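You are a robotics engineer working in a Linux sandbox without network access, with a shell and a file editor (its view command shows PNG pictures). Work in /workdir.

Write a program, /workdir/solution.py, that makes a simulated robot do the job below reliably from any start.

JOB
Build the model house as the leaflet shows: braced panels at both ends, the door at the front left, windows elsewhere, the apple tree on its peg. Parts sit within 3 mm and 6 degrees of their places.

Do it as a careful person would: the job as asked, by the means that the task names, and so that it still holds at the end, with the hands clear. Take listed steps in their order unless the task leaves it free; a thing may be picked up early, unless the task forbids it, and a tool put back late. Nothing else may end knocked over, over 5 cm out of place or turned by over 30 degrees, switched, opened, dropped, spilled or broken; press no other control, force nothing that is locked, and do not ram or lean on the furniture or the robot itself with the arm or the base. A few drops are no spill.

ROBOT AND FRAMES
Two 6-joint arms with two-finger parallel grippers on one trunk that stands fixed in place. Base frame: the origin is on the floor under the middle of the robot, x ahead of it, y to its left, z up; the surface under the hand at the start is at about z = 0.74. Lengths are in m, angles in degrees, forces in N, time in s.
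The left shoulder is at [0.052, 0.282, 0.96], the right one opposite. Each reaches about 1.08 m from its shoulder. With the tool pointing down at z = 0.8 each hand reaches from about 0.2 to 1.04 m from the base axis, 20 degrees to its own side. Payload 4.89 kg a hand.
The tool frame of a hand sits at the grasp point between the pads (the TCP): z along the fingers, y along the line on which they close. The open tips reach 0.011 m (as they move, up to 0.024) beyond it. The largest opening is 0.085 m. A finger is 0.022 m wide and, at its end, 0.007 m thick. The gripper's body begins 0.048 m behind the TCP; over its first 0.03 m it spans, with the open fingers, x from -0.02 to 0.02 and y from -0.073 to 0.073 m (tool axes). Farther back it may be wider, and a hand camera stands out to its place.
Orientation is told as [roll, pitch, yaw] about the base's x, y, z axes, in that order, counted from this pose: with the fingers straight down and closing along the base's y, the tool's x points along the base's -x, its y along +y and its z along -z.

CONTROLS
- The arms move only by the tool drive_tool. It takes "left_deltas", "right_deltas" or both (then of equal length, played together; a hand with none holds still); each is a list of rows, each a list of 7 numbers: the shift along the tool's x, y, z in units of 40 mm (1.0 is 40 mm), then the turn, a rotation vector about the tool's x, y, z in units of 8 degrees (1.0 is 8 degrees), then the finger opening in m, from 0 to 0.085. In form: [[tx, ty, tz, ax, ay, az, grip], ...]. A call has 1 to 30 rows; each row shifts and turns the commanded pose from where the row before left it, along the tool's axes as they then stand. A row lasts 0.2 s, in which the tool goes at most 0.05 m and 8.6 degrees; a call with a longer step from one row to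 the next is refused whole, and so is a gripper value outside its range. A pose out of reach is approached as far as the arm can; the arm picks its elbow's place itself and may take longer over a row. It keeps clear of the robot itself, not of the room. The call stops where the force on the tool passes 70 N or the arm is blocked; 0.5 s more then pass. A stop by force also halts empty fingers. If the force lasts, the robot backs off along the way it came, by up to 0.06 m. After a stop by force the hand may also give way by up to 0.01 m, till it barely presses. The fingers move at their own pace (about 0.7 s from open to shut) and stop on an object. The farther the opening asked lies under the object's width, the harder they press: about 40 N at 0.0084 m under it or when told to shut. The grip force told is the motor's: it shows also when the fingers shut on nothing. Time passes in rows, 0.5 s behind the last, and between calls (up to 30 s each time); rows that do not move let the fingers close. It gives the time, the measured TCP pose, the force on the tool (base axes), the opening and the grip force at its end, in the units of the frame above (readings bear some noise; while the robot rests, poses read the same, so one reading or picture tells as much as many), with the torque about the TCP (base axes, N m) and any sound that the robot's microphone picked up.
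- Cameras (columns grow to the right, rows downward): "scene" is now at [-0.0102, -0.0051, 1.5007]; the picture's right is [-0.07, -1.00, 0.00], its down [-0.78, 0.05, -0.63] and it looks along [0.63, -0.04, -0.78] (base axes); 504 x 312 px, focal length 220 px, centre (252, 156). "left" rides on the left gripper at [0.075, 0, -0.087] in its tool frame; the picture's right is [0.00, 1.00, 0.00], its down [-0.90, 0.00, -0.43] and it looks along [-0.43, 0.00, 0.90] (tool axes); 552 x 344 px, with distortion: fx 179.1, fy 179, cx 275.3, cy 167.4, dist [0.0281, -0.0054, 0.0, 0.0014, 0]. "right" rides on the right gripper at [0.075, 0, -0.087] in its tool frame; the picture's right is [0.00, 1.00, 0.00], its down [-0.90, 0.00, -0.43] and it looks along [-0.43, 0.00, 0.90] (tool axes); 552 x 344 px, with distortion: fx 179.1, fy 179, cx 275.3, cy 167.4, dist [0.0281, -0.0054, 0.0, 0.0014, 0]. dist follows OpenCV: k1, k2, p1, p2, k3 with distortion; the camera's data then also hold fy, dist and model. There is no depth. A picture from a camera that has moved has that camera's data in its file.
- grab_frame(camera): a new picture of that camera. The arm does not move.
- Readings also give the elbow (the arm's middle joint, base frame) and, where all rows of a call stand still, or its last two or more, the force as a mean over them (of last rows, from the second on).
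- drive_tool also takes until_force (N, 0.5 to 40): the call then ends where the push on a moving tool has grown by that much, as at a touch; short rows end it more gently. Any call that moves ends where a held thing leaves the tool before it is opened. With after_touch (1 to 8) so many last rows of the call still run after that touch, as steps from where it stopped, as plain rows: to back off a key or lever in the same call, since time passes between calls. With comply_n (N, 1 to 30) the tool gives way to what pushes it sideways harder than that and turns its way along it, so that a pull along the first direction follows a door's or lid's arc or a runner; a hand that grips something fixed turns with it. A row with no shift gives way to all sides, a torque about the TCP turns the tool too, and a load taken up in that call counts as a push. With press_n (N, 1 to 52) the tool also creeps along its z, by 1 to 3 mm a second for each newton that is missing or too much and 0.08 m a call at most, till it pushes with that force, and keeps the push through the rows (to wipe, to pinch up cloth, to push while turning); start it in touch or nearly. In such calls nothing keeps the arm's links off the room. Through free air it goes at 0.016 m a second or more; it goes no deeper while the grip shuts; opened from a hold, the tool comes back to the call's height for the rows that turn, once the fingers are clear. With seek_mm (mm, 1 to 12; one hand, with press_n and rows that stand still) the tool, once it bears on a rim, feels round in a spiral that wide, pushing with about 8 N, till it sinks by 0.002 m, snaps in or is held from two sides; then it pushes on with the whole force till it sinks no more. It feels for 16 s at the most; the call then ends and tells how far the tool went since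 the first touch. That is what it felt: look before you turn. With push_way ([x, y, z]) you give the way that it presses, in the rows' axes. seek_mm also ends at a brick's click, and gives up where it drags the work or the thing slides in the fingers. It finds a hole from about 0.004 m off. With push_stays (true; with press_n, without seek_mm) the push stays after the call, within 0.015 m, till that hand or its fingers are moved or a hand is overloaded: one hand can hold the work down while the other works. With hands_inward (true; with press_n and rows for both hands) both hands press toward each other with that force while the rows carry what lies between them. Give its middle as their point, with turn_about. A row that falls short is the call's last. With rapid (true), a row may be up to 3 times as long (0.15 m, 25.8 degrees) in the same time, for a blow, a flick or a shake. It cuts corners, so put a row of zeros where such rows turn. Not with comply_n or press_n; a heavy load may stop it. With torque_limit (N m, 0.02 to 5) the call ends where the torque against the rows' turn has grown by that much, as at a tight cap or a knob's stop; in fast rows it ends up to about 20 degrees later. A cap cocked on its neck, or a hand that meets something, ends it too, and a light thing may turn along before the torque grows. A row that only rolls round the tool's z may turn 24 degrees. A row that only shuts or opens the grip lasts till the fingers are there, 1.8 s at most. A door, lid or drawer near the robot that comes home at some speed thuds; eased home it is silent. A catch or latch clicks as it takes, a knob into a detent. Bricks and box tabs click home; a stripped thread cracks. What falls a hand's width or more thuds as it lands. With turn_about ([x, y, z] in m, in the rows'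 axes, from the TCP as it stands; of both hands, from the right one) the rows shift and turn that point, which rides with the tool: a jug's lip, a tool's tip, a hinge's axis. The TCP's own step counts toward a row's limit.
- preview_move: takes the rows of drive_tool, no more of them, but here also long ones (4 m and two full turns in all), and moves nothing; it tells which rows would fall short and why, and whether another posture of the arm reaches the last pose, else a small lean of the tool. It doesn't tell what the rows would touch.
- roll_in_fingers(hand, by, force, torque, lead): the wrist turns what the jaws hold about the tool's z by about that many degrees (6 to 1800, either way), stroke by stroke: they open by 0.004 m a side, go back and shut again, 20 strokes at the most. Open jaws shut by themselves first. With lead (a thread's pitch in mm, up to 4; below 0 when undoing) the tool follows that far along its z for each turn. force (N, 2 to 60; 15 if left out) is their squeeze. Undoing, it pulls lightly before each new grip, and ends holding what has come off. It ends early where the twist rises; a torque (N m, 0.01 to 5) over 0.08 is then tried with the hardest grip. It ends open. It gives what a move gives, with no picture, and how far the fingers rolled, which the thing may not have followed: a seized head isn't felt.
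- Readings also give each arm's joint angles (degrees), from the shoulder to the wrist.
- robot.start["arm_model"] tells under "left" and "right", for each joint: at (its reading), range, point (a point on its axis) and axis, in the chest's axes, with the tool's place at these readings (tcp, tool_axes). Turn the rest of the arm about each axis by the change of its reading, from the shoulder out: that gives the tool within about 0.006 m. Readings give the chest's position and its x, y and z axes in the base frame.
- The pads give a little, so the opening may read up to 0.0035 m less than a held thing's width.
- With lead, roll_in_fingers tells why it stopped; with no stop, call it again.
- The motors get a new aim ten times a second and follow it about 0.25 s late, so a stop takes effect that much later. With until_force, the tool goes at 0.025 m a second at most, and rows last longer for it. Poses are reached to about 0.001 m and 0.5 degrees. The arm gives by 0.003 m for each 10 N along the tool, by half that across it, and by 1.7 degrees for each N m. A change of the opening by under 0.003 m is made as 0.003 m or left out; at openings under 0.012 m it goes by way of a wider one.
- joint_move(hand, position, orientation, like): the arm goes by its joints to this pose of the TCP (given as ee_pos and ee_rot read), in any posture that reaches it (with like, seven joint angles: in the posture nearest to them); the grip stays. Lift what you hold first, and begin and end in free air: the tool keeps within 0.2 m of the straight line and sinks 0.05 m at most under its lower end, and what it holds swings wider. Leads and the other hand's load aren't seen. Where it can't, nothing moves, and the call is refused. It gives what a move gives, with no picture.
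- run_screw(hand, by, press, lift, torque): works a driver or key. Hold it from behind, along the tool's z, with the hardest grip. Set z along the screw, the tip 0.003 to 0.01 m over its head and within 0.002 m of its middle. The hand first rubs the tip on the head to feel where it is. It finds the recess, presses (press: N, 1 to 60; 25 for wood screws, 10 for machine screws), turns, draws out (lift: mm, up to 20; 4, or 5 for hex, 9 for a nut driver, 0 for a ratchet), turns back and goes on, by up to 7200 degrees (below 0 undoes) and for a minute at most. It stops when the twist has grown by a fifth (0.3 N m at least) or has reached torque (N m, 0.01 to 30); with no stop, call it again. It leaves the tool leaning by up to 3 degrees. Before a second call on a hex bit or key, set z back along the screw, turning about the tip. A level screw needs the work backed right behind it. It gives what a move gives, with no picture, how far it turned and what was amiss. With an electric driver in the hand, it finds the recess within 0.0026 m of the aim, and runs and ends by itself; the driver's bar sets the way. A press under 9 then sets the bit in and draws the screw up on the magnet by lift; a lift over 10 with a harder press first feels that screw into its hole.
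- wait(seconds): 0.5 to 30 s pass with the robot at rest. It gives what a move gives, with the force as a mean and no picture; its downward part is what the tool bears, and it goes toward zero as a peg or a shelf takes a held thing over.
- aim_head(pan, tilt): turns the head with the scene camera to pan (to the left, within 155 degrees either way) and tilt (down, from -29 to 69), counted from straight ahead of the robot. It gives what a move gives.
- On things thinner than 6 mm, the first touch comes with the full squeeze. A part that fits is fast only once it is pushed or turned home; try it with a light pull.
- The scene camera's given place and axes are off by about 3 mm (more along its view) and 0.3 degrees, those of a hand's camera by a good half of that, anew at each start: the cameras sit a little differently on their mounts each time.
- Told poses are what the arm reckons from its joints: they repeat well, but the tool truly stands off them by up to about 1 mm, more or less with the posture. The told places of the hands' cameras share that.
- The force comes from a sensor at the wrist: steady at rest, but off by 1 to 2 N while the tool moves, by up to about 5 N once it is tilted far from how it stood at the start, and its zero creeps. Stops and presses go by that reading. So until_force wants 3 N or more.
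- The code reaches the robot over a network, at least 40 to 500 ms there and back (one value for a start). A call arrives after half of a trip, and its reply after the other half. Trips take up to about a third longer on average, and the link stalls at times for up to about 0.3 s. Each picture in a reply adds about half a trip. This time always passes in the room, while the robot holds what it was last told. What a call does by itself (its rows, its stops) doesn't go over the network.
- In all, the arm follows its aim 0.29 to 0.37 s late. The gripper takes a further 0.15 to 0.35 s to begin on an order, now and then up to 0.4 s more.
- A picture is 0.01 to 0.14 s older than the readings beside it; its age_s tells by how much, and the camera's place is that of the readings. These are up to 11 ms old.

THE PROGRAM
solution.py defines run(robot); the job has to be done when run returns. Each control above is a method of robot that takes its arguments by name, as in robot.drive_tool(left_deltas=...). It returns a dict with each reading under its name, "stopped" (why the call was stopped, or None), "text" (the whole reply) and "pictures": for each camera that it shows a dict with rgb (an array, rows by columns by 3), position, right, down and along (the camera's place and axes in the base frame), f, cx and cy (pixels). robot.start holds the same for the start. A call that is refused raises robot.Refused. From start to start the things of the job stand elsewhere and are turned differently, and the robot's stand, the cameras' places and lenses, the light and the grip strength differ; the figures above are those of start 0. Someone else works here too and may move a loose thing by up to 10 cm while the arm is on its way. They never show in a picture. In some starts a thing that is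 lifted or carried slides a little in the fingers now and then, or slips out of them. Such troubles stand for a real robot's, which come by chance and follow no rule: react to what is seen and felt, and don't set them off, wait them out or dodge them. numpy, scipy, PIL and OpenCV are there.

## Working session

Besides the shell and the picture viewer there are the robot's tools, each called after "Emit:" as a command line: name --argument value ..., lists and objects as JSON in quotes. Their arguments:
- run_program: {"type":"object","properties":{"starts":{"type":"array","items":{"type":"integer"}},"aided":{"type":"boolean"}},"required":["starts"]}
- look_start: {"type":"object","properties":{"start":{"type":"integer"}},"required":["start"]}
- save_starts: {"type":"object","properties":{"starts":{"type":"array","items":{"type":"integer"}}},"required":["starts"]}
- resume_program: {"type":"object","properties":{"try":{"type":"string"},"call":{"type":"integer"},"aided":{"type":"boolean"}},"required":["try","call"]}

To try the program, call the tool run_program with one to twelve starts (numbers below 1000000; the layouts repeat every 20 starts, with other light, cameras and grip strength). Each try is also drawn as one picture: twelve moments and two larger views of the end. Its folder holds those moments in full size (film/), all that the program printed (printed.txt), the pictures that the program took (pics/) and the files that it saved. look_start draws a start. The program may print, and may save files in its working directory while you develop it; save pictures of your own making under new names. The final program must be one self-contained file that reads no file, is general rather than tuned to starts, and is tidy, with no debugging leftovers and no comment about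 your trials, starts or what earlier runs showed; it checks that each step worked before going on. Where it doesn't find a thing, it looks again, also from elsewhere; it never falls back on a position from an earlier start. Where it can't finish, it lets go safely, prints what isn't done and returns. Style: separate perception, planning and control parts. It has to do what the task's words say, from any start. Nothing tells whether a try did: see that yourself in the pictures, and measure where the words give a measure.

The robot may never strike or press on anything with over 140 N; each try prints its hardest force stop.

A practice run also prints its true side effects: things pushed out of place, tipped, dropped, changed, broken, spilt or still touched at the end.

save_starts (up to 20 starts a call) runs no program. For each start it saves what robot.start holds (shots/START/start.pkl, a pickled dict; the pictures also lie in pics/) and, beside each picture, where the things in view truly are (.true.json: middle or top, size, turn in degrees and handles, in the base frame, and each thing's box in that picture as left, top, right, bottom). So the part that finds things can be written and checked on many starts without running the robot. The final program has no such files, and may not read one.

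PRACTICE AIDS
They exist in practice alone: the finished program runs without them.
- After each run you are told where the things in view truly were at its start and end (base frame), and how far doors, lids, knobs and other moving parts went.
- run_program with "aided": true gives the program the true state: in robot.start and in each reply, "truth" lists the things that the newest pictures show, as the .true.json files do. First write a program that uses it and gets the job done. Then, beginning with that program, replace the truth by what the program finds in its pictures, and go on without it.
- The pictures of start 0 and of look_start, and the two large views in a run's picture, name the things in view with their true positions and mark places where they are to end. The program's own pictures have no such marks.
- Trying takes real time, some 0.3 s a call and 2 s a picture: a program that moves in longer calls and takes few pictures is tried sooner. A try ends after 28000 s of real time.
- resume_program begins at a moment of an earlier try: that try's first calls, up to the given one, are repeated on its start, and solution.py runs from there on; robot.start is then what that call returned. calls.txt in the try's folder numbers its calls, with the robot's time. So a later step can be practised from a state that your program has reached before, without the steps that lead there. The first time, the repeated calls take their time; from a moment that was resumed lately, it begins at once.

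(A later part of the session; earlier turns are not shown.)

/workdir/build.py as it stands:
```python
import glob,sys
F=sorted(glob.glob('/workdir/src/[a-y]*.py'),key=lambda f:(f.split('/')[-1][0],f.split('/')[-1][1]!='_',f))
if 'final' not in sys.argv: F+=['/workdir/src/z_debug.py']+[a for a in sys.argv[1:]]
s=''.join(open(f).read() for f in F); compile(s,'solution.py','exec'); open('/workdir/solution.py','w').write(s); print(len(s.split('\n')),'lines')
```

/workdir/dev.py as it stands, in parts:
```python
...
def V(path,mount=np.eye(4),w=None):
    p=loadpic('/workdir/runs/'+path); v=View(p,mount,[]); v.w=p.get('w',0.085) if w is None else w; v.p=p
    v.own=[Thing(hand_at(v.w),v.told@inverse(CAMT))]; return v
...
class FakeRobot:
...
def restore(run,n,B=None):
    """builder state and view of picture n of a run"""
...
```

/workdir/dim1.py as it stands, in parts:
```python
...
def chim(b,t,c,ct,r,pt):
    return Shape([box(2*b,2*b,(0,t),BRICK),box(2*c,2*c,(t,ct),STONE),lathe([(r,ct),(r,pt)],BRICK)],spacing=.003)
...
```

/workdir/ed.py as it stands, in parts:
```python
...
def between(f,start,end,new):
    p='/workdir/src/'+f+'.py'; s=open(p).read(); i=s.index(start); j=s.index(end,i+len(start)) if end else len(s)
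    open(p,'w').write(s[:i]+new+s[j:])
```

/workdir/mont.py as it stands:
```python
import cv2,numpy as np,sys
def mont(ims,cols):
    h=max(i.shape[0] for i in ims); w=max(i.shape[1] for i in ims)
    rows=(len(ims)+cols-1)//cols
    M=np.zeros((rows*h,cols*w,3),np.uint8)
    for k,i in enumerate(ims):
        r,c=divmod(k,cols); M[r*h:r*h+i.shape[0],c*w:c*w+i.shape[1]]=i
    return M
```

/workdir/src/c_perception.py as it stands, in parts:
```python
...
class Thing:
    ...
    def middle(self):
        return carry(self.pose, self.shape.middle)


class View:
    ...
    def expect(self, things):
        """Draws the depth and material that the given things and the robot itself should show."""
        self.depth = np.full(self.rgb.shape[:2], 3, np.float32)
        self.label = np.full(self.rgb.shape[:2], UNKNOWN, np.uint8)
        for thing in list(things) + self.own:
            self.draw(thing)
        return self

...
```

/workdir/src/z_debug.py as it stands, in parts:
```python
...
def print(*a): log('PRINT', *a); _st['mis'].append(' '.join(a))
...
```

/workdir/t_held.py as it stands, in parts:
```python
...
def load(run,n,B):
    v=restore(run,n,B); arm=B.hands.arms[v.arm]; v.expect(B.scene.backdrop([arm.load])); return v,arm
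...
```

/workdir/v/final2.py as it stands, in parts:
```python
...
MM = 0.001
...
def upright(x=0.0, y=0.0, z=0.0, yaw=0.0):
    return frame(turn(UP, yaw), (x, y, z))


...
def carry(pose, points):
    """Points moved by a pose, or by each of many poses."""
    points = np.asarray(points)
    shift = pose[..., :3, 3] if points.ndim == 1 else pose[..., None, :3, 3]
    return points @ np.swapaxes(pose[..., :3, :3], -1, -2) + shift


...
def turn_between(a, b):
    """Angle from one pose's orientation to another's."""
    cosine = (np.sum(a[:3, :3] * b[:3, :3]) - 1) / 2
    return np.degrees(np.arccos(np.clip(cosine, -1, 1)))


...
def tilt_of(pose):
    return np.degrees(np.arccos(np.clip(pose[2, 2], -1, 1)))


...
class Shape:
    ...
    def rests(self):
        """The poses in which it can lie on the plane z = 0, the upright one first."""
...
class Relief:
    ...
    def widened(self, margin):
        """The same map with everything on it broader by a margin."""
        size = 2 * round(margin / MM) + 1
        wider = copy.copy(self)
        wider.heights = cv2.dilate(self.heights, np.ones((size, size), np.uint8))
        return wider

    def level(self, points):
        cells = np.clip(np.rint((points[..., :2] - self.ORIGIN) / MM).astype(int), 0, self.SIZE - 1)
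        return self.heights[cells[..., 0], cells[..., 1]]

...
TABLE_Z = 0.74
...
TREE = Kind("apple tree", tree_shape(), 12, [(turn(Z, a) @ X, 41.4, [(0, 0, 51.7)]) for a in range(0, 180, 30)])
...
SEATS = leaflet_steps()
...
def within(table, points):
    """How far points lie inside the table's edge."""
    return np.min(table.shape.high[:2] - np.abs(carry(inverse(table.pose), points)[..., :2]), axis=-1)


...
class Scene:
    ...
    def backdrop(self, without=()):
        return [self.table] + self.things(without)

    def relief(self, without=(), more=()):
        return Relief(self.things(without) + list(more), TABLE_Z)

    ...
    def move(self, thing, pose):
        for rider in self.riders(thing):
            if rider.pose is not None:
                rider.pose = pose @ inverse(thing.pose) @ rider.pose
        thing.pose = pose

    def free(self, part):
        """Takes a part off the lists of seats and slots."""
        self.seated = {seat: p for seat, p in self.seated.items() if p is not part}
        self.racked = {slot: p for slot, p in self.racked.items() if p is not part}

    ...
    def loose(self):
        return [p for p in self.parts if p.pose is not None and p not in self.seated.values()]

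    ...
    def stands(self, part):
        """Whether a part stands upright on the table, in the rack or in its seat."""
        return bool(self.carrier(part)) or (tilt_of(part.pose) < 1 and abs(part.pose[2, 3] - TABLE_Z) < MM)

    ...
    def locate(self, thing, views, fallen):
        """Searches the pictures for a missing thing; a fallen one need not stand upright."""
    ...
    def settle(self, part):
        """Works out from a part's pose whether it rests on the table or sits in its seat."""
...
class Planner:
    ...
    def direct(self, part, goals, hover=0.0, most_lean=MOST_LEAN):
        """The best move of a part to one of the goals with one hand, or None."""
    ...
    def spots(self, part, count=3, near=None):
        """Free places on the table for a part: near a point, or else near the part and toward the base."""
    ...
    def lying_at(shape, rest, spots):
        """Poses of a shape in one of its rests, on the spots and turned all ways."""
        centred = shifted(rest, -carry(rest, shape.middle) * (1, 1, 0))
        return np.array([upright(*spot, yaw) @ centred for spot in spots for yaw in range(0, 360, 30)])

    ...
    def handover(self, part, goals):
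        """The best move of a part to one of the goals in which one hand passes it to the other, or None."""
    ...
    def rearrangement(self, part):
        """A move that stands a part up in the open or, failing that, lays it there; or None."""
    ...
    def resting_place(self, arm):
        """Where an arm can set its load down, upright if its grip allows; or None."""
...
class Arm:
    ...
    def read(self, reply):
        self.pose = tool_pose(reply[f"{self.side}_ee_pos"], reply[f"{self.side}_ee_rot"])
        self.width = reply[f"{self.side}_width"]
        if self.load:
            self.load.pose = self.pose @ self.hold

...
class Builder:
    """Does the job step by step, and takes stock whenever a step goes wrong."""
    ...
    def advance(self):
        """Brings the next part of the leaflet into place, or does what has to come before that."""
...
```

```bash
cd /workdir && python - <<'E'
import glob,cv2,json
from mont import mont
d='runs/022_start2011'
fs=sorted(glob.glob(d+'/pics/*.png'),key=lambda f:int(f.split('/')[-1].split('_')[0]))
sel=[f for f in fs if 584<int(f.split('/')[-1].split('_')[0])<860]
sel=sel[::1][:72:2]
ims=[]
for f in sel:
    im=cv2.resize(cv2.imread(f),None,fx=0.58,fy=0.58,interpolation=cv2.INTER_AREA); cv2.putText(im,f.split('/')[-1][:-4],(3,14),0,0.5,(0,0,255),2); ims.append(im)
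cv2.imwrite('/tmp/m.png',mont(ims,6))
E
sed -n '620,900p' runs/022_start2011/calls.txt | tr '\n' ';' | sed 's/ s drive_tool/d/g; s/ s grab_frame/G/g' | cut -c1-5000
```

```text
620 1585.3G;621 1586.8d;622 1589.1d;623 1591.0d;624 1593.1d;625 1593.3G;626 1597.1d;627 1598.6d;628 1599.7d;629 1599.9G;630 1607.3d;631 1607.6G;632 1612.1d;633 1612.4G;634 1613.9d;635 1616.2d;636 1617.6d;637 1619.5d;638 1619.8G;639 1623.6d;640 1624.9d;641 1626.0d;642 1626.2G;643 1631.8d;644 1632.1G;645 1636.4d;646 1636.7G;647 1638.3d;648 1640.6d;649 1642.1d;650 1644.0d;651 1644.3G;652 1647.9d;653 1649.4d;654 1650.5d;655 1650.8G;656 1656.0d;657 1656.3G;658 1660.9d;659 1661.1G;660 1662.7d;661 1665.0d;662 1666.6d;663 1668.6d;664 1668.9G;665 1672.7d;666 1674.2d;667 1675.3d;668 1675.6G;669 1681.2d;670 1688.5d;671 1689.6d;672 1691.9d;673 1694.8d;674 1695.9d;675 1702.7d;676 1703.8d;677 1711.0d;678 1711.2G;679 1715.8d;680 1716.1G;681 1721.2d;682 1721.5G;683 1726.2d;684 1726.5G;685 1740.5d;686 1743.8d;687 1744.1G;688 1748.8d;689 1749.1G;690 1754.0d;691 1754.3G;692 1759.1d;693 1759.3G;694 1774.5d;695 1777.0d;696 1784.0d;697 1785.1d;698 1787.4d;699 1790.3d;700 1791.4d;701 1798.2d;702 1799.3d;703 1805.4d;704 1805.7G;705 1810.4d;706 1810.7G;707 1815.9d;708 1816.2G;709 1820.9d;710 1821.3G;711 1831.0d;712 1833.5d;713 1840.2d;714 1841.3d;715 1843.6d;716 1846.5d;717 1847.6d;718 1848.6d;719 1855.3d;720 1856.4d;721 1862.5d;722 1862.8G;723 1867.5d;724 1867.8G;725 1872.9d;726 1873.2G;727 1877.9d;728 1878.2G;729 1887.8d;730 1890.3d;731 1897.0d;732 1898.1d;733 1900.5d;734 1903.3d;735 1904.4d;736 1905.5d;737 1912.4d;738 1913.5d;739 1919.6d;740 1919.9G;741 1924.6d;742 1924.9G;743 1929.8d;744 1930.1G;745 1934.8d;746 1935.1G;747 1949.2d;748 1952.5d;749 1952.8G;750 1957.5d;751 1957.8G;752 1962.8d;753 1963.0G;754 1967.8d;755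 1968.0G;756 1982.7d;757 1985.0d;758 1986.0d;759 1992.8d;760 1995.0d;761 1997.9d;762 1999.0d;763 2006.1d;764 2007.2d;765 2013.3d;766 2013.6G;767 2018.3d;768 2018.6G;769 2023.8d;770 2024.1G;771 2028.8d;772 2029.1G;773 2038.5d;774 2041.0d;775 2048.0d;776 2049.1d;777 2051.4d;778 2054.1d;779 2055.2d;780 2062.0d;781 2063.1d;782 2069.2d;783 2069.7G;784 2074.4d;785 2074.7G;786 2079.8d;787 2080.1G;788 2084.9d;789 2085.1G;790 2094.9d;791 2097.3d;792 2104.9d;793 2106.6d;794 2106.9G;795 2111.0d;796 2111.3G;797 2112.8d;798 2115.3d;799 2116.8d;800 2120.5d;801 2121.6d;802 2121.9G;803 2125.6d;804 2127.3d;805 2128.6d;806 2128.9G;807 2135.0d;808 2135.3G;809 2139.4d;810 2139.7G;811 2141.3d;812 2143.6d;813 2145.3d;814 2149.0d;815 2149.3G;816 2153.6d;817 2155.1d;818 2156.2d;819 2156.4G;820 2160.6d;821 2165.5d;822 2165.8G;823 2169.9d;824 2170.2G;825 2171.8d;826 2173.8d;827 2175.5d;828 2180.3d;829 2180.6G;830 2185.0d;831 2186.5d;832 2187.6d;833 2187.8G;834 2194.6d;835 2195.7d;836 2196.0G;837 2200.2d;838 2200.5G;839 2202.0d;840 2204.9d;841 2206.6d;842 2210.1d;843 2210.4G;844 2214.1d;845 2215.6d;846 2216.8d;847 2217.1G;848 2224.2d;849 2224.4G;850 2228.6d;851 2228.8G;852 2230.5d;853 2233.4d;854 2234.9d;855 2238.8d;856 2239.1G;857 2242.7d;858 2244.4d;859 2245.7d;860 2245.9G;861 2249.3d;862 2253.3d;863 2253.6G;864 2257.7d;865 2258.0G;866 2259.6d;867 2261.5d;868 2263.0d;869 2267.7d;870 2268.8d;871 2269.1G;872 2273.3d;873 2275.2d;874 2276.3d;875 2276.6G;876 2285.4d;877 2285.7G;878 2289.8d;879 2290.1G;880 2291.7d;881 2294.4d;882 2295.9d;883 2299.0d;884 2299.3G;885 2303.2d;886 2304.7d;887 2306.1d;888 2306.4G;889 2315.2d;890 2316.3d;891 2321.9d;892 2322.3G;893 2326.4d;894 2326.7G;895 2328.2d;896 2330.9d;897 2332.4d;898 2335.1d;899 2335.4G;900 2339.3d;
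```

View /tmp/m.png

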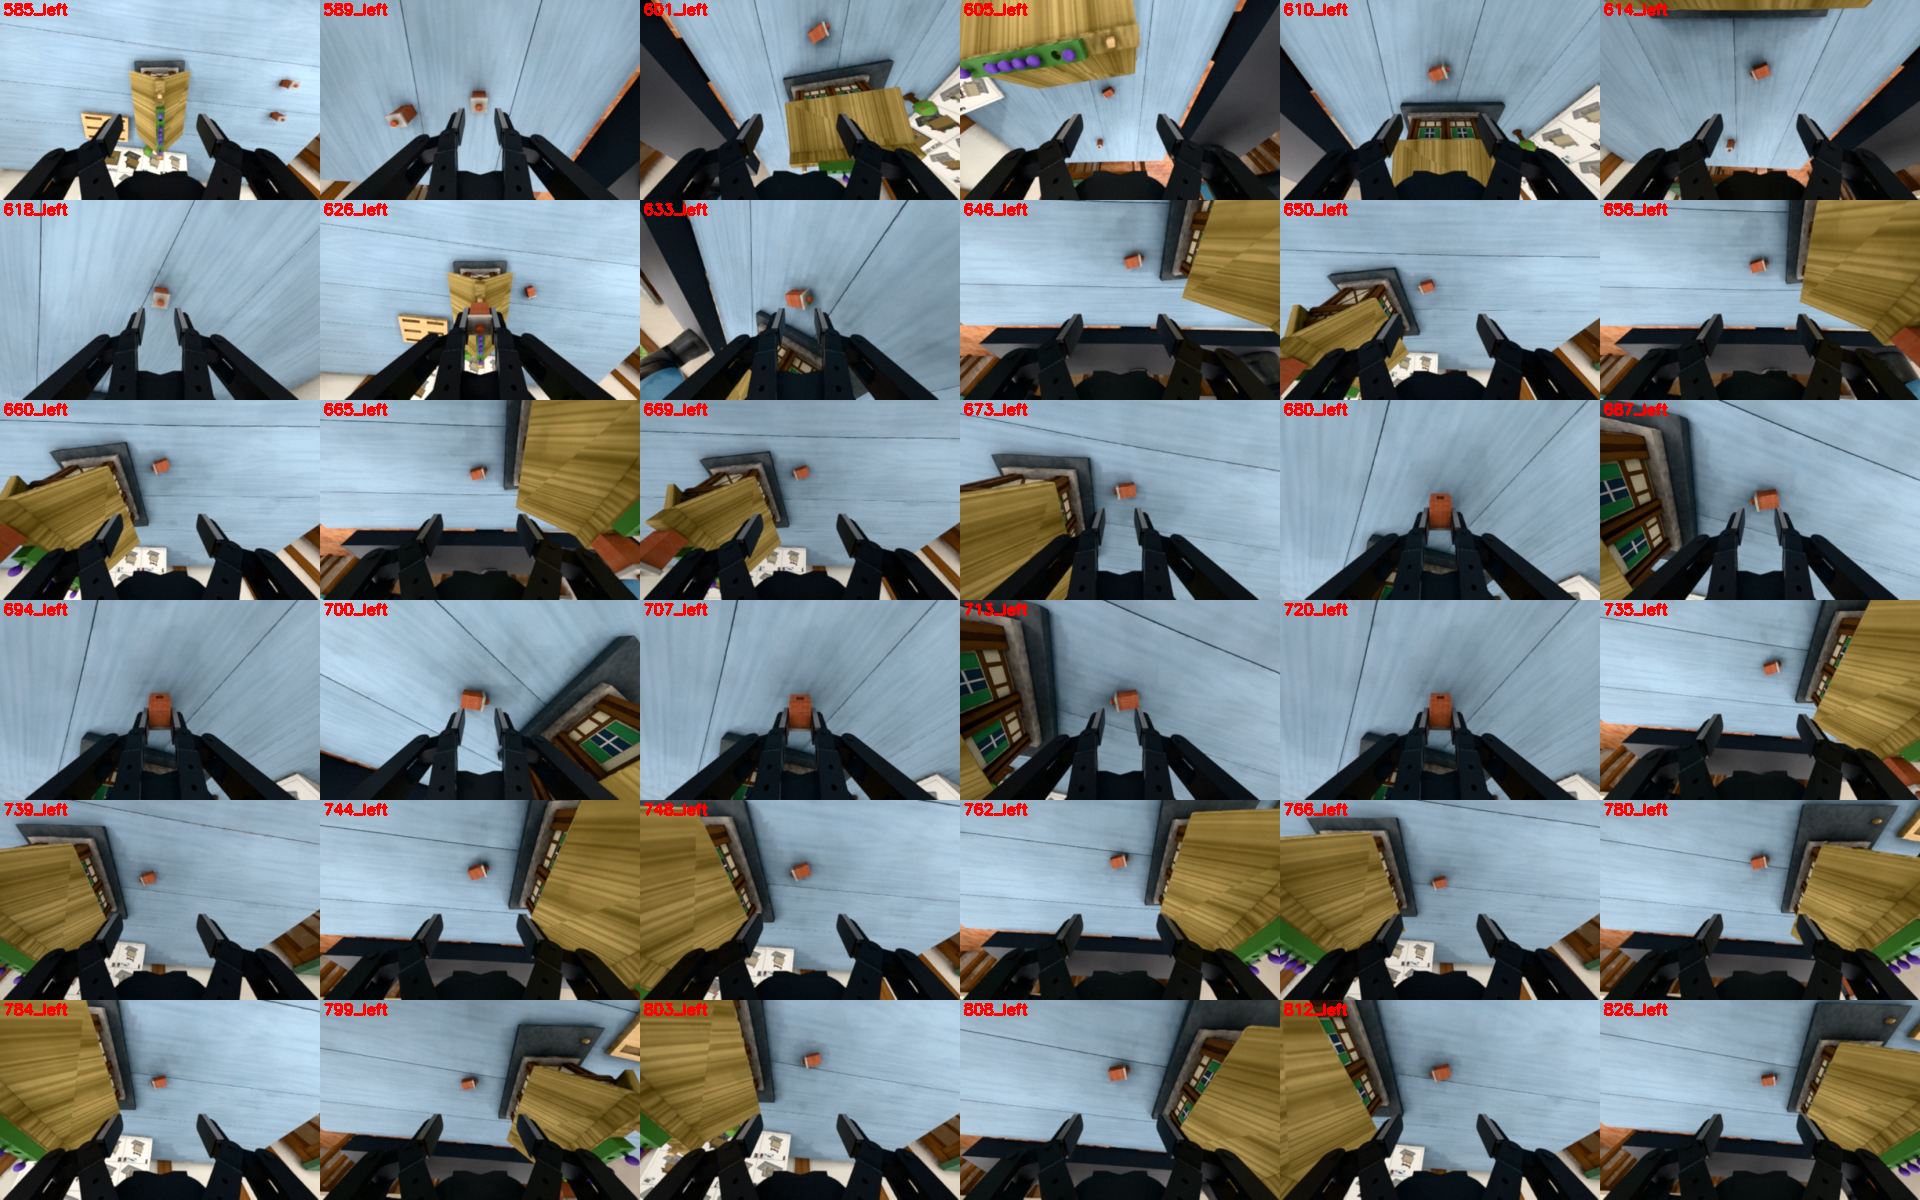

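```bash
cd /workdir && cat t_plan.py; echo ------; cat drops.py; echo ------; cat mkres.py; echo -----; cat src/z_debug.py; echo ----; cat ed.py; nproc
```

```text
from dev import *
B=Builder(FakeRobot(2)); sc=B.scene; restore('010_start2',43,B); P=B.planner
def leg(m,pose): return '%s g%s w%.0f lean %.0f>%.0f'%(m.arm.side,np.round(m.grip.pose[:3,3]*1000),m.grip.width*1000,lean_of(pose@m.grip.pose),lean_of(m.goal@m.grip.pose))
for kind in (POST,WINDOW,LOFT,GABLE,ROOF,RIDGE,CHIMNEY,TREE):
    part=[p for p in sc.loose() if p.kind is kind][0]; old=part.pose; sc.free(part); seen=set()
    for rest in kind.shape.rests[1:]:
        key=(round(rest[2,2],1),round(rest[2,3],3))
        if key in seen: continue
        seen.add(key); part.pose=upright(.55,.17,.74,20)@rest; t=time.time(); P.failures.clear(); m=P.rearrangement(part)
        print(kind.name,'up',rest[2,:3],(leg(m,part.pose),leg(m.then,m.goal) if m.then else '','tilt%.0f'%tilt_of((m.then or m).goal)) if m else None,'%.1fs'%(time.time()-t))
    part.pose=old
------


# ---- forced drops (development only) ----
_drop = dict(rng=None, done=set())
def _drop_rng(self):
    if _drop['rng'] is None:
        _drop['rng'] = np.random.default_rng(int(1e4 * abs(self.arms[0].robot.start['right_ee_pos'][0])) + DROP_SEED)
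    return _drop['rng']
DROP_SEED, DROP_P = 3, 0.35
@hook(Hands, 'insert')
def _(o, self, arm, seat, twin):
    rng = _drop_rng(self)
    if seat not in _drop['done'] and not _st.get('res'):
        _drop['done'].add(seat)
        if rng.random() < DROP_P * (0.5 if seat.kind is POST else 1):
            goal = raised(self.scene.target(seat) @ twin @ inverse(arm.hold), seat.entry + HOVER)
            way = [arm.pose] + self.planner.route(arm, goal, [self.other(arm).hand()])
            way = [blend(a, b, s) for a, b in zip(way, way[1:]) for s in np.linspace(0, 1, 2 + int(np.linalg.norm(a[:3, 3] - b[:3, 3]) / 0.045))[1:]]
            k = max(rng.integers(1, len(way), 2)); part = arm.load
            arm.go(*way[:k]); log('FORCED DROP', part.kind.name, k, len(way), pp(part.pose))
            arm.load = None; arm.opening = arm.width + 0.006; arm.drive(way[k - 1:k + 2]); arm.load = part; arm.read(_st['reply'])
            arm.opening = 0; arm.drive([arm.pose])
            log('  still held', arm.width)
    return o(self, arm, seat, twin)
------
"""python mkres.py RUN PIC [code file]: dev build that goes on from picture PIC of a run; prints the call number"""
import sys,glob,pickle,base64,os
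d=glob.glob(f'/workdir/runs/{sys.argv[1]}*')[0]; st=pickle.load(open(f'{d}/p{int(sys.argv[2]):03d}.pkl','rb'))['state']
s0=pickle.load(open('/workdir/shots/%d/start.pkl'%(int(d.split('start')[1].split('_')[0])%20),'rb')); s0={k:v for k,v in s0.items() if k!='pictures'}
open('/workdir/v/res.py','w').write(f'''
import base64
_S0,_S=pickle.loads(base64.b64decode({base64.b64encode(pickle.dumps((s0,st)))!r}))
@hook(Builder,'__init__')
def _(o,B,robot):
    robot=Spy(robot); robot.start=_S0; _st['b']=B; o(B,robot._r if 0 else robot); s=B.scene; _st['calls']=_S['call']; _st['res']=True
    for t,q in zip([s.leaflet,s.base,s.rack]+s.parts,_S['poses']): t.pose=q
    s.table=Thing(Shape([box(*(2000*_S['table'][1][:2]),(-30,0),TABLE)]),_S['table'][0])
    s.seated={{SEATS[k]:s.parts[j] for k,j in _S['seated'].items()}}; s.racked={{k:s.parts[j] for k,j in _S['racked'].items()}}
    for a,(pose,w,m,h,l) in zip(B.hands.arms,_S['arms']): a.pose,a.width,a.mount,a.opening=pose,w,m,min(w,.085); assert l is None
    B.chores=[]; every=[s.leaflet,s.base,s.rack]+s.parts; B.mishaps=[Mishap(t,*[every[i] for i in I],place=p) for t,I,p in _S.get('mishaps',[])]
''')
os.system('python /workdir/build.py /workdir/v/res.py '+' '.join(sys.argv[3:])); print(os.path.basename(d),'call',st['call'])
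-----


# ---- development hooks (never part of the final program) ----
import json, time, traceback, pickle, os
np.set_printoptions(precision=2, suppress=True, linewidth=200)
_log = open('log.txt', 'w'); _st = dict(n=0, clock=0, truth=None, force={}, b=None, t0=time.time(), calls=0, mis=[])
def log(*a):
    _log.write('%6.1f ' % _st['clock'] + ' '.join(map(str, a)) + '\n'); _log.flush()
def print(*a): log('PRINT', *a); _st['mis'].append(' '.join(a))
def pp(p): return 'None' if p is None else '(%.1f %.1f %.1f y%.1f t%.1f)' % (*(p[:3, 3] * 1000), yaw_of(p), tilt_of(p))
def dd(a, b):
    d = inverse(a) @ b; return 'd[%.1f %.1f %.1f|%.1f %.1f %.1f]' % (*(d[:3, 3] * 1000), *turn_vector(d[:3, :3]))
def true_near(th):
    if not _st['truth'] or th.pose is None: return ''
    c = th.middle(); T = [t for t in _st['truth'] if {'ridge': 'iris'}.get(th.kind.name.split()[0], th.kind.name.split()[0]) in t['name']]
    if not T: return ''
    t = min(T, key=lambda t: np.linalg.norm(c - t['centre']))
    return 'TRUE %s y%.0f t%s' % (np.round((np.array(t['centre']) - c) * 1000, 1), wrap(t.get('yaw', 0) - yaw_of(th.pose), 360 / th.kind.folds), t.get('tilt'))
def hook(cls, name):
    def deco(f):
        orig = getattr(cls, name) if not isinstance(cls, dict) else cls[name]
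        def w(*a, **k): return f(orig, *a, **k)
        if isinstance(cls, dict): cls[name] = w
        else: setattr(cls, name, staticmethod(w) if isinstance(cls.__dict__[name], staticmethod) else w)
    return deco
def snap():
    B = _st['b']; s = B.scene
    every = [s.leaflet, s.base, s.rack] + s.parts
    return dict(poses=[t.pose for t in every], table=None if s.table is None else (s.table.pose, s.table.shape.high),
                seated={SEATS.index(k): s.parts.index(v) for k, v in s.seated.items()}, racked={k: s.parts.index(v) for k, v in s.racked.items()},
                arms=[(a.pose, a.width, a.mount, a.hold, s.parts.index(a.load) if a.load else None) for a in B.hands.arms], truth=_st['truth'], call=_st.get('calls'),
                mishaps=[(str(m), [every.index(t) for t in m.things], m.place) for m in B.mishaps])
class Spy:
    def __init__(s, r): s._r = r; s.start = r.start; s.Refused = r.Refused; _st['truth'] = r.start.get('truth')
    def __getattr__(s, n):
        f = getattr(s._r, n)
        def w(**k):
            r = f(**k); _st['clock'] = r.get('clock', _st['clock']); _st['truth'] = r.get('truth', _st['truth']); _st['reply'] = r; _st['calls'] += 1
            _st['force'].update({a: (r[a + '_force'], r[a + '_moment']) for a in ('left', 'right') if a + '_force' in r})
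            if n == 'grab_frame':
                p = r['pictures'][k['camera']]; _st['n'] += 1
                cv2.imwrite('p%03d.png' % _st['n'], np.asarray(p['rgb'], np.uint8)[:, :, ::-1])
                pickle.dump(dict({a: b for a, b in p.items() if a != 'rgb'}, side=k['camera'], state=snap()), open('p%03d.pkl' % _st['n'], 'wb'))
            elif r.get('stopped') and 'changed by as much' not in r['stopped'] or 'press_n' in k or r.get('sound') or 'short' in r.get('text', ''):
                log('   CALL', _st['calls'], [a for a in k if 'deltas' not in a], (r.get('stopped') or '')[:110], r.get('sound') or '', [l[:200] for l in r['text'].split('\n') if 'short' in l][:1] or '')
            return r
        return w
@hook(Builder, '__init__')
def _(o, self, robot): _st['b'] = self; o(self, robot if isinstance(robot, Spy) else Spy(robot))
@hook(Scene, 'locate')
def _(o, self, th, views, *a, **k):
    t = time.time(); r = o(self, th, views, *a, **k)
    log('locate', th.kind.name, r, 'p%d' % _st['n'], *((pp(th.pose), np.array(judge(th.shape, th.pose, views, patches=1500)), 'e%.2f' % edge_share(th.shape, th.pose, views), true_near(th)) if r else ()), '%.0fs' % (time.time() - t)); return r
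@hook(Scene, 'follow')
def _(o, self, th, views, *a, **k):
    b = th.pose; r = o(self, th, views, *a, **k)
    log('  follow', th.kind.name, r, 'p%d' % _st['n'], dd(b, th.pose), np.array(judge(th.shape, th.pose, views, new=False, patches=1500)), 'e%.2f' % edge_share(th.shape, th.pose, views), true_near(th)); return r
@hook(globals(), 'find_mount')
def _(o, s, p, views):
    r = o(s, p, views); log('mount', len(views), dd(np.eye(4), r[0]), pp(r[1])); return r
@hook(Hands, 'measure_load')
def _(o, self, arm, *a):
    b = arm.load.pose; r = o(self, arm, *a); R = arm.pose[:3, :3].T; p = arm.load.pose; d = R @ (p[:3, 3] - b[:3, 3]) * 1000
    log('  SLID' if np.linalg.norm(d) > 2.5 else '  held', 'p%d' % _st['n'], d, R @ turn_vector(p[:3, :3] @ b[:3, :3].T), 'w%.4f' % arm.width, np.array(judge(arm.load.shape, p, [r], new=False, patches=1500)), 'e%.2f' % edge_share(arm.load.shape, p, [r]), true_near(arm.load)); return r
@hook(Hands, 'lower')
def _(o, arm, goal, *a, **k):
    r = o(arm, goal, *a, **k); log('  lower', dd(goal, arm.load.pose), 'F', *_st['force'].get(arm.side)); return r
@hook(Builder, 'attempt')
def _(o, self, skill, part, move, **k):
    def leg(m, pose): return '%s g%s w%.0f lean %.0f>%.0f' % (m.arm.side, np.round(m.grip.pose[:3, 3] * 1000), m.grip.width * 1000, lean_of(pose @ m.grip.pose), lean_of(m.goal @ m.grip.pose))
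    log('DO', skill.__name__, SEATS.index(k['seat']) if k else pp((move.then or move).goal), part.kind.name, leg(move, part.pose), leg(move.then, move.goal) if move.then else '', 'p%d' % _st['n'], 'real %.0f' % (time.time() - _st['t0'])); return o(self, skill, part, move, **k)
@hook(Builder, 'inspect')
def _(o, self):
    o(self); s = self.scene
    log('ROOF', *('%s:%s' % (v.kind.name[:2], np.round(s.offset(v) @ s.base.pose[:3, :2] * 1000, 1)) for v in s.seated.values() if v not in s.covered()))
@hook(Builder, 'sign_off')
def _(o, self):
    s = self.scene
    log('FINAL', *('%s:%.1f/%.0f' % (k.kind.name[:2], *np.multiply(mismatch(k.kind, v.pose, s.base.pose @ k.pose), (1000, 1))) for k, v in s.seated.items())); o(self)
@hook(globals(), 'run')
def _(o, robot):
    import builtins
    try: o(robot)
    except Exception as e:
        log(''.join('%s:%d ' % (f.name, f.lineno) for f in traceback.extract_tb(e.__traceback__) if f.name not in 'w_'), repr(e)[:300]); builtins.print('EXC', repr(e)[:200])
    builtins.print(len(_st['mis']) - 1, 'mishaps;', _st['mis'][-1:], 'seated', len(_st['b'].scene.seated), 'real %.0f' % (time.time() - _st['t0']))
----
def sub(f,*pairs):
    p='/workdir/src/'+f+'.py'; s=open(p).read()
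    for a,b in zip(pairs[::2],pairs[1::2]):
        assert s.count(a)>=1,(f,a[:70]); s=s.replace(a,b)
    open(p,'w').write(s)
def between(f,start,end,new):
    p='/workdir/src/'+f+'.py'; s=open(p).read(); i=s.index(start); j=s.index(end,i+len(start)) if end else len(s)
    open(p,'w').write(s[:i]+new+s[j:])
2
```

```bash
cd /workdir && ls -d runs/0{10,16,17,18,19,20}* | tr '\n' ' '; cat > t_sim.py <<'E'
"""offline: a part lies at random near the part-built house; plays the planner with perfect moves"""
from dev import *
import multiprocessing as mp
def setup(layout):
    B=Builder(FakeRobot(layout[1])); restore(layout[0],layout[2],B); B.chores=[]; return B
def build_to(B,k):
    sc=B.scene
    for seat in SEATS[:k]:
        if seat in sc.seated: continue
        p=next(p for p in sc.loose() if p.kind is seat.kind); sc.free(p); p.pose=sc.base.pose@seat.pose; sc.seated[seat]=p
    p=next(p for p in sc.loose() if p.kind is SEATS[k].kind); sc.free(p); return p
def play(B,part,k,steps=14):
    sc=B.scene; out=[]
    def attempt(skill,p,move,**d):
        n=skill.__name__; last=move.then or move
        if n=='drag': B.planner.failures[p,'dragged']+=1; p.pose=move.goal; out.append('drag'); return
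        sc.free(p); sc.cornered.discard(p); p.pose=last.goal
        if n=='install': sc.seated[d['seat']]=p
        out.append(('' if p is part else p.kind.name[:4].upper()+':')+('inst' if n=='install' else ('hand' if move.then else 'stand' if tilt_of(p.pose)<1 else 'lay')))
    B.attempt=attempt; B.centre_roof=lambda:False
    for _ in range(steps):
        if all(s in sc.seated for s in SEATS[:k+1]): return out
        try: B.advance()
        except Stuck: return out+['STUCK']
    return out+['LONG']
LAY=[('010_start2',2,43)]
def case(a):
    seed,k=a; rng=np.random.default_rng(seed); B=setup(LAY[seed%len(LAY)]); sc=B.scene; part=build_to(B,k); rel=sc.relief([part]).widened(0.002)
    while True:
        rest=part.shape.rests[rng.integers(1,len(part.shape.rests))]; r=rng.uniform(.08,.24); a=rng.uniform(0,6.28); c=sc.base.middle()
        pose=upright(c[0]+r*np.cos(a),c[1]+r*np.sin(a),TABLE_Z,rng.uniform(0,360))@rest; pts=carry(pose,part.shape.cloud)
        if rel.level(pts).max()<TABLE_Z+MM and within(sc.table,pts).min()>0.01: break
    part.pose=pose; t=time.time(); out=play(B,part,k)
    return '%3d %-12s at %s up %s: %s  %.0fs'%(seed,part.kind.name,np.round(pose[:2,3],2),np.round(pose[2,:3],1),' '.join(out),time.time()-t)
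if __name__=='__main__':
    ks=[int(x) for x in sys.argv[1].split(',')]; n=int(sys.argv[2])
    with mp.Pool(2) as P:
        for l in P.imap(case,[(s+100*k,k) for k in ks for s in range(n)]): print(l,flush=True)
E
cat > t_2011.py <<'E'
from t_sim import *
B=setup(LAY[0]); sc=B.scene; part=build_to(B,18)
for p in sc.loose():
    if p.kind is TREE: p.pose=upright(.7,0,TABLE_Z)
sc.move(sc.base,upright(.5057,-.0664,TABLE_Z,8)); sc.move(sc.rack,upright(.687,-.27,TABLE_Z,-92)); sc.leaflet.pose=upright(1.0,0,TABLE_Z,-90)
views=[V('022_start2011/pics/%d_left'%n).expect(sc.backdrop([part])) for n in (665,667,669,671)]
print(sc.locate(part,views,True)); sc.settle(part); print(part.pose); pickle.dump(part.pose,open('/tmp/chim.pkl','wb'))
for i in range(2):
    P=B.planner; sp=P.spots(part); st=P.lying_at(part.shape,part.shape.rests[0],sp); t=time.time()
    print(np.array(sp),P.direct(part,st),P.handover(part,st),time.time()-t); m=P.rearrangement(part); print(m.goal); part.pose=m.goal
print(play(B,part,18))
E
python t_2011.py
```

```text
runs/010_start2 runs/010_start3 runs/016_start16 runs/017_start17 runs/019_start19 runs/019_start31 runs/019_start36 runs/019_start37 runs/020_start20 runs/020_start21 runs/020_start22 runs/020_start23 runs/020_start24 runs/020_start36 True
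[[-0.94  0.01  0.33  0.42]
 [-0.33 -0.04 -0.94  0.09]
 [ 0.   -1.    0.04  0.75]
 [ 0.    0.    0.    1.  ]]
[[0.43 0.11 0.74]
 [0.52 0.12 0.74]
 [0.61 0.13 0.74]] None None 5.770852327346802
[[-0.87  0.02  0.5   0.45]
 [-0.5  -0.03 -0.87  0.14]
 [ 0.   -1.    0.04  0.75]
 [ 0.    0.    0.    1.  ]]
[[0.47 0.12 0.74]
 [0.56 0.13 0.74]
 [0.38 0.11 0.74]] None None 1.8889617919921875
[[-0.87  0.02  0.5   0.45]
 [-0.5  -0.03 -0.87  0.14]
 [ 0.   -1.    0.04  0.75]
 [ 0.    0.    0.    1.  ]]
['lay', 'lay', 'drag', 'drag', 'drag', 'drag', 'drag', 'drag', 'CHIM:stand', 'RIDG:stand', 'ROOF:stand', 'STUCK']ls: cannot access 'runs/018*': No such file or directory
```

```bash
cd /workdir && python - <<'E'
import glob,pickle
L=[]
for r in ['010_start2','010_start3','016_start16','017_start17','019_start19','019_start31','020_start20','020_start21','020_start24']:
    for n in range(20,120):
        try: st=pickle.load(open(f'runs/{r}/p{n:03d}.pkl','rb'))['state']
        except Exception as e: continue
        if len(st['seated'])==1 and all(a[4] is None for a in st['arms']) and all(p is not None for p in st['poses']):
            L.append((r,int(r.split('start')[1]),n)); break
print(L)
s=open('t_sim.py').read().replace("LAY=[('010_start2',2,43)]","LAY=%r"%L); open('t_sim.py','w').write(s)
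E
OMP_NUM_THREADS=1 timeout 560 python t_sim.py 17,16,19,3,9 9 2>&1 | tee /tmp/sim_before.txt
```

```text
[('010_start2', 2, 31), ('010_start3', 3, 31), ('019_start19', 19, 32), ('019_start31', 31, 31), ('020_start20', 20, 33), ('020_start21', 21, 34), ('020_start24', 24, 34)]
1700 chimney      at [ 0.4  -0.05] up [0. 1. 0.]: CHIM:inst  1s
1701 chimney      at [ 0.35 -0.07] up [-0.  0. -1.]: CHIM:inst  1s
1702 chimney      at [ 0.48 -0.01] up [-1.  0.  0.]: CHIM:inst  1s
1703 chimney      at [ 0.54 -0.15] up [-0.  0. -1.]: CHIM:inst  0s
1704 chimney      at [ 0.36 -0.19] up [1. 0. 0.]: CHIM:inst  0s
1705 chimney      at [0.72 0.21] up [ 0. -1.  0.]: CHIM:inst  0s
1706 chimney      at [0.48 0.01] up [1. 0. 0.]: CHIM:inst  1s
1707 chimney      at [ 0.75 -0.04] up [ 0. -1.  0.]: CHIM:inst  0s
1708 chimney      at [0.51 0.21] up [0. 1. 0.]: CHIM:inst  0s
1600 ridge strip  at [0.57 0.23] up [-1.  0.  0.]: hand inst  8s
1601 ridge strip  at [0.54 0.01] up [ 0. -1.  0.]: hand inst  1s
1602 ridge strip  at [ 0.53 -0.23] up [-1.  0.  0.]: hand inst  6s
1603 ridge strip  at [0.48 0.2 ] up [1. 0. 0.]: hand inst  5s
1604 ridge strip  at [ 0.4 -0.3] up [0. 1. 0.]: hand inst  1s
1605 ridge strip  at [0.7  0.05] up [-1.  0.  0.]: hand inst  3s
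1606 ridge strip  at [0.5  0.12] up [0. 1. 0.]: hand inst  1s
1607 ridge strip  at [0.61 0.14] up [1. 0. 0.]: hand inst  2s
1608 ridge strip  at [0.67 0.05] up [1. 0. 0.]: hand inst  6s
1900 apple tree   at [ 0.4 -0.2] up [-0.1 -0.3 -1. ]: hand inst  6s
1901 apple tree   at [ 0.76 -0.07] up [-0.9  0.5  0.1]: inst  1s
1902 apple tree   at [ 0.77 -0.04] up [-0.2  0.2 -1. ]: hand inst  7s
1903 apple tree   at [0.72 0.14] up [-0.  -0.3 -1. ]: hand inst  4s
1904 apple tree   at [0.59 0.2 ] up [ 0.1  0.3 -1. ]: hand inst  3s
1905 apple tree   at [ 0.67 -0.17] up [-0.9 -0.5  0.1]: hand inst  3s
1906 apple tree   at [0.59 0.07] up [ 0.7 -0.7  0.1]: inst  0s
1907 apple tree   at [0.71 0.03] up [ 0.   0.3 -1. ]: hand inst  3s
1908 apple tree   at [ 0.42 -0.01] up [0.  1.  0.1]: stand inst  3s
300 post         at [0.47 0.11] up [1. 0. 0.]: POST:inst  2s
301 post         at [ 0.38 -0.17] up [ 0. -1.  0.]: POST:inst  2s
302 post         at [0.45 0.01] up [1. 0. 0.]: POST:inst  1s
303 post         at [ 0.57 -0.17] up [ 0. -1.  0.]: POST:inst  1s
304 post         at [0.36 0.09] up [-1.  0.  0.]: POST:inst  2s
305 post         at [0.44 0.06] up [0. 1. 0.]: POST:inst  1s
306 post         at [ 0.42 -0.04] up [1. 0. 0.]: POST:inst  1s
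307 post         at [ 0.49 -0.16] up [-0.  0. -1.]: POST:inst  4s
308 post         at [0.55 0.2 ] up [-0.  0. -1.]: POST:inst  4s
900 window panel at [0.41 0.  ] up [1. 0. 0.]: WIND:inst  3s
901 window panel at [ 0.4  -0.25] up [-1.  0.  0.]: inst  3s
902 window panel at [ 0.41 -0.05] up [-1.  0.  0.]: inst  1s
903 window panel at [ 0.37 -0.11] up [1. 0. 0.]: WIND:inst  2s
904 window panel at [ 0.29 -0.1 ] up [-1.  0.  0.]: inst  1s
905 window panel at [0.61 0.07] up [-1.  0.  0.]: inst  1s
906 window panel at [0.52 0.02] up [-1.  0.  0.]: inst  0s
907 window panel at [ 0.41 -0.02] up [ 0. -1.  0.]: WIND:inst  0s
908 window panel at [ 0.49 -0.3 ] up [ 0. -1.  0.]: WIND:inst  0s
```

```bash
cd /workdir && OMP_NUM_THREADS=1 timeout 570 python t_sim.py 18,5,11,14 28 > /tmp/sim_before.txt 2>&1; wc -l /tmp/sim_before.txt; grep -vE ": (hand |stand )?inst  " /tmp/sim_before.txt
```

```text
112 /tmp/sim_before.txt
1800 chimney      at [ 0.31 -0.14] up [-0.  0. -1.]: lay lay lay lay drag drag drag drag drag drag CHIM:stand RIDG:stand ROOF:stand GABL:stand LONG  33s
1802 chimney      at [ 0.68 -0.04] up [-0.  0. -1.]: lay lay lay lay drag drag drag drag drag drag CHIM:stand CHIM:stand RIDG:stand ROOF:stand LONG  31s
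1803 chimney      at [0.78 0.11] up [-0.  0. -1.]: lay lay lay lay drag drag drag drag drag drag STUCK  13s
1804 chimney      at [ 0.5  -0.11] up [-0.  0. -1.]: lay lay lay lay drag drag drag drag drag drag STUCK  17s
1807 chimney      at [0.38 0.02] up [0. 1. 0.]: drag lay stand inst  6s
1809 chimney      at [ 0.43 -0.25] up [-0.  0. -1.]: lay lay lay lay drag drag drag drag drag drag CHIM:stand RIDG:stand ROOF:stand GABL:stand LONG  21s
1810 chimney      at [ 0.72 -0.1 ] up [ 0. -1.  0.]: APPL:stand lay stand inst  14s
1811 chimney      at [ 0.57 -0.37] up [-0.  0. -1.]: lay lay lay lay drag drag drag drag drag drag CHIM:stand RIDG:stand ROOF:stand GABL:stand LONG  17s
1812 chimney      at [ 0.46 -0.05] up [ 0. -1.  0.]: lay lay lay lay drag drag drag drag stand inst  17s
1814 chimney      at [ 0.43 -0.24] up [-0.  0. -1.]: lay lay lay lay drag drag drag drag drag drag CHIM:stand RIDG:stand ROOF:stand RIDG:stand LONG  21s
1815 chimney      at [ 0.66 -0.13] up [0. 1. 0.]: lay stand inst  2s
1816 chimney      at [0.4  0.08] up [-0.  0. -1.]: lay lay lay lay drag drag drag drag drag drag CHIM:stand RIDG:stand ROOF:stand GABL:stand LONG  22s
1818 chimney      at [ 0.5  -0.16] up [-0.  0. -1.]: lay lay lay lay drag drag drag drag drag drag CHIM:stand RIDG:stand ROOF:stand ROOF:stand LONG  22s
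1821 chimney      at [0.45 0.02] up [-0.  0. -1.]: lay lay lay lay drag drag drag drag drag drag CHIM:stand CHIM:stand RIDG:stand ROOF:stand LONG  23s
1824 chimney      at [0.46 0.  ] up [0. 1. 0.]: lay stand inst  2s
1826 chimney      at [ 0.73 -0.09] up [1. 0. 0.]: lay stand inst  2s
1827 chimney      at [0.58 0.11] up [-0.  0. -1.]: lay lay lay lay drag drag drag drag drag drag STUCK  12s
501 post         at [0.46 0.09] up [-0.  0. -1.]: lay lay lay lay drag drag drag drag drag drag STUCK  50s
503 post         at [ 0.42 -0.17] up [-0.  0. -1.]: lay lay lay lay drag drag drag drag drag drag STUCK  54s
508 post         at [ 0.49 -0.03] up [-0.  0. -1.]: lay lay lay lay drag drag drag drag drag drag STUCK  51s
509 post         at [ 0.45 -0.32] up [-0.  0. -1.]: lay lay lay lay drag drag drag drag drag drag POST:stand STUCK  33s
514 post         at [0.63 0.11] up [-0.  0. -1.]: lay lay lay lay drag drag drag drag drag drag POST:stand STUCK  36s
515 post         at [ 0.47 -0.13] up [-0.  0. -1.]: lay lay lay lay drag drag drag drag drag drag STUCK  27s
526 post         at [ 0.5 -0.3] up [-0.  0. -1.]: lay lay lay lay drag drag drag drag drag drag POST:stand STUCK  34s
527 post         at [0.44 0.1 ] up [-0.  0. -1.]: lay lay lay lay drag drag drag drag drag drag POST:stand STUCK  41s
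```

```bash
cd /workdir && grep -n "def rearrangement" src/*.py && python - <<'E'
from ed import *
between('d2_planning','    def rearrangement(self, part):','    def resting_place(self, arm):','''    def uprighting(self, part):
        """A move that stands a part up in the open, with one hand or with both; or None."""
        standing = self.lying_at(part.shape, part.shape.rests[0], self.spots(part))
        return (self.direct(part, standing) or self.handover(part, standing)) if len(standing) else None

    def stopover(self, part, goals):
        """The best move of a part to one of the goals from which it can then be stood up, or None."""
        start = part.pose
        while len(goals) and (move := self.direct(part, goals)):
            part.pose = move.goal
            onward = self.uprighting(part)
            part.pose = start
            if onward:
                return move
            goals = goals[[turn_between(goal, move.goal) > 1 for goal in goals]]
        return None

    def rearrangement(self, part):
        """A move that stands a part up in the open or, failing that, lays it there ready for that; or None."""
        move = self.uprighting(part)
        if move or self.scene.stands(part) or self.failures[part, "laid"] > 3:
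            return move
        spots = self.spots(part, near=np.array([0.55, np.clip(part.middle()[1], -0.3, 0.3), TABLE_Z]))
        for rest in sorted(part.shape.rests[1:], key=lambda r: -r[2, :3] @ part.pose[2, :3]):
            move = self.stopover(part, self.lying_at(part.shape, rest, spots))
            if move:
                self.failures[part, "laid"] += 1
                return move
        return None

''')
E
python t_2011.py | tail -1; OMP_NUM_THREADS=1 timeout 550 python t_sim.py 18,5 28 > /tmp/sim_after.txt 2>&1; wc -l /tmp/sim_after.txt; grep -vE ": (hand |stand )?inst  " /tmp/sim_after.txt
```

```text
src/d2_planning.py:238:    def rearrangement(self, part):
['inst']
56 /tmp/sim_after.txt
1800 chimney      at [ 0.31 -0.14] up [-0.  0. -1.]: drag lay stand inst  31s
1802 chimney      at [ 0.68 -0.04] up [-0.  0. -1.]: lay stand inst  19s
1803 chimney      at [0.78 0.11] up [-0.  0. -1.]: lay stand inst  19s
1804 chimney      at [ 0.5  -0.11] up [-0.  0. -1.]: lay stand inst  11s
1807 chimney      at [0.38 0.02] up [0. 1. 0.]: drag lay stand inst  7s
1809 chimney      at [ 0.43 -0.25] up [-0.  0. -1.]: lay stand inst  12s
1810 chimney      at [ 0.72 -0.1 ] up [ 0. -1.  0.]: APPL:stand lay stand inst  13s
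1811 chimney      at [ 0.57 -0.37] up [-0.  0. -1.]: lay stand inst  11s
1812 chimney      at [ 0.46 -0.05] up [ 0. -1.  0.]: lay stand inst  7s
1814 chimney      at [ 0.43 -0.24] up [-0.  0. -1.]: lay stand inst  10s
1815 chimney      at [ 0.66 -0.13] up [0. 1. 0.]: lay stand inst  1s
1816 chimney      at [0.4  0.08] up [-0.  0. -1.]: lay stand inst  16s
1818 chimney      at [ 0.5  -0.16] up [-0.  0. -1.]: lay stand inst  10s
1821 chimney      at [0.45 0.02] up [-0.  0. -1.]: lay stand inst  10s
1824 chimney      at [0.46 0.  ] up [0. 1. 0.]: lay stand inst  5s
1826 chimney      at [ 0.73 -0.09] up [1. 0. 0.]: lay stand inst  3s
1827 chimney      at [0.58 0.11] up [-0.  0. -1.]: lay stand inst  11s
501 post         at [0.46 0.09] up [-0.  0. -1.]: lay stand inst  69s
503 post         at [ 0.42 -0.17] up [-0.  0. -1.]: lay stand inst  49s
508 post         at [ 0.49 -0.03] up [-0.  0. -1.]: lay stand inst  66s
509 post         at [ 0.45 -0.32] up [-0.  0. -1.]: lay stand inst  41s
514 post         at [0.63 0.11] up [-0.  0. -1.]: lay hand inst  43s
515 post         at [ 0.47 -0.13] up [-0.  0. -1.]: lay stand inst  59s
526 post         at [ 0.5 -0.3] up [-0.  0. -1.]: lay stand inst  45s
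527 post         at [0.44 0.1 ] up [-0.  0. -1.]: lay stand inst  71s
```

```bash
cd /workdir && OMP_NUM_THREADS=1 timeout 575 python t_sim.py 12,15,16,19,7 21 > /tmp/sim_after2.txt 2>&1; wc -l /tmp/sim_after2.txt; grep -vE ": (hand |stand )?inst  " /tmp/sim_after2.txt
```

```text
105 /tmp/sim_after2.txt
1215 loft floor   at [0.45 0.14] up [-0.  0. -1.]: drag drag drag drag drag drag STUCK  5s
1220 loft floor   at [0.66 0.13] up [-0.  0. -1.]: drag drag drag drag drag drag STUCK  4s
1913 apple tree   at [ 0.67 -0.08] up [0.2 1.  0.1]: drag inst  4s
711 braced panel at [ 0.77 -0.03] up [0. 1. 0.]: APPL:stand hand inst  13s
719 braced panel at [ 0.78 -0.  ] up [-0.  0. -1.]: ROOF:stand hand inst  4s
```

```bash
cd /workdir && python build.py
```

```text
2374 lines
```

Emit:
run_program --starts '[2011]' --aided false

```text
start 2011: the program ran to its end; ended at 1176 s after 500 calls; force stops 0; side effects: none; picture: runs/023_start2011/film.png
truly, at the start (base frame, m): slate base middle [0.523, -0.064, 0.755], turned 8.0 degrees; grooved post middle [0.552, -0.587, 0.783], turned 89.0 degrees; grooved post middle [0.527, -0.34, 0.783], turned -113.0 degrees; grooved post middle [0.83, -0.377, 0.783], turned 44.0 degrees; grooved post middle [0.768, -0.417, 0.783], turned -96.0 degrees; grooved post middle [0.516, -0.197, 0.783], turned 2.0 degrees; grooved post middle [0.581, -0.285, 0.783], turned -120.0 degrees; braced panel middle [0.686, -0.315, 0.779], turned -92.0 degrees; braced panel middle [0.738, -0.226, 0.779], turned -92.0 degrees; window panel middle [0.736, -0.316, 0.779], turned -92.0 degrees; window panel middle [0.636, -0.313, 0.779], turned -92.0 degrees; window panel middle [0.688, -0.225, 0.779], turned -92.0 degrees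; door panel middle [0.639, -0.223, 0.779], turned -92.0 degrees; loft floor middle [0.559, 0.201, 0.752], turned 69.0 degrees; gable middle [0.486, -0.396, 0.771], turned -109.0 degrees; gable middle [0.579, -0.523, 0.771], turned -72.0 degrees
truly, at the end (base frame, m): slate base middle [0.523, -0.064, 0.755], turned 8.0 degrees; grooved post middle [0.586, -0.094, 0.801], turned -172.0 degrees; grooved post middle [0.576, -0.018, 0.801], turned -83.0 degrees; grooved post middle [0.51, -0.104, 0.801], turned 97.0 degrees; grooved post middle [0.435, -0.114, 0.801], turned -82.0 degrees; grooved post middle [0.425, -0.038, 0.801], turned 7.0 degrees; braced panel middle [0.58, -0.056, 0.803], turned -83.0 degrees; braced panel middle [0.43, -0.075, 0.803], turned -83.0 degrees; window panel middle [0.548, -0.098, 0.803], turned 7.0 degrees; door panel middle [0.472, -0.109, 0.803], turned 8.0 degrees; loft floor middle [0.506, -0.066, 0.849], turned 7.0 degrees; gable middle [0.431, -0.075, 0.874], turned 7.0 degrees; gable middle [0.581, -0.056, 0.874], turned 8.0 degrees; thatched roof middle [0.505, -0.065, 0.889], turned -173.0 degrees; chimney middle [0.428, -0.076, 0.948], turned 8.0 degrees; chimney middle [0.583, -0.056, 0.948], turned -83.0 degrees
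0 mishaps; ['The house is built.'] seated 20 real 972
```

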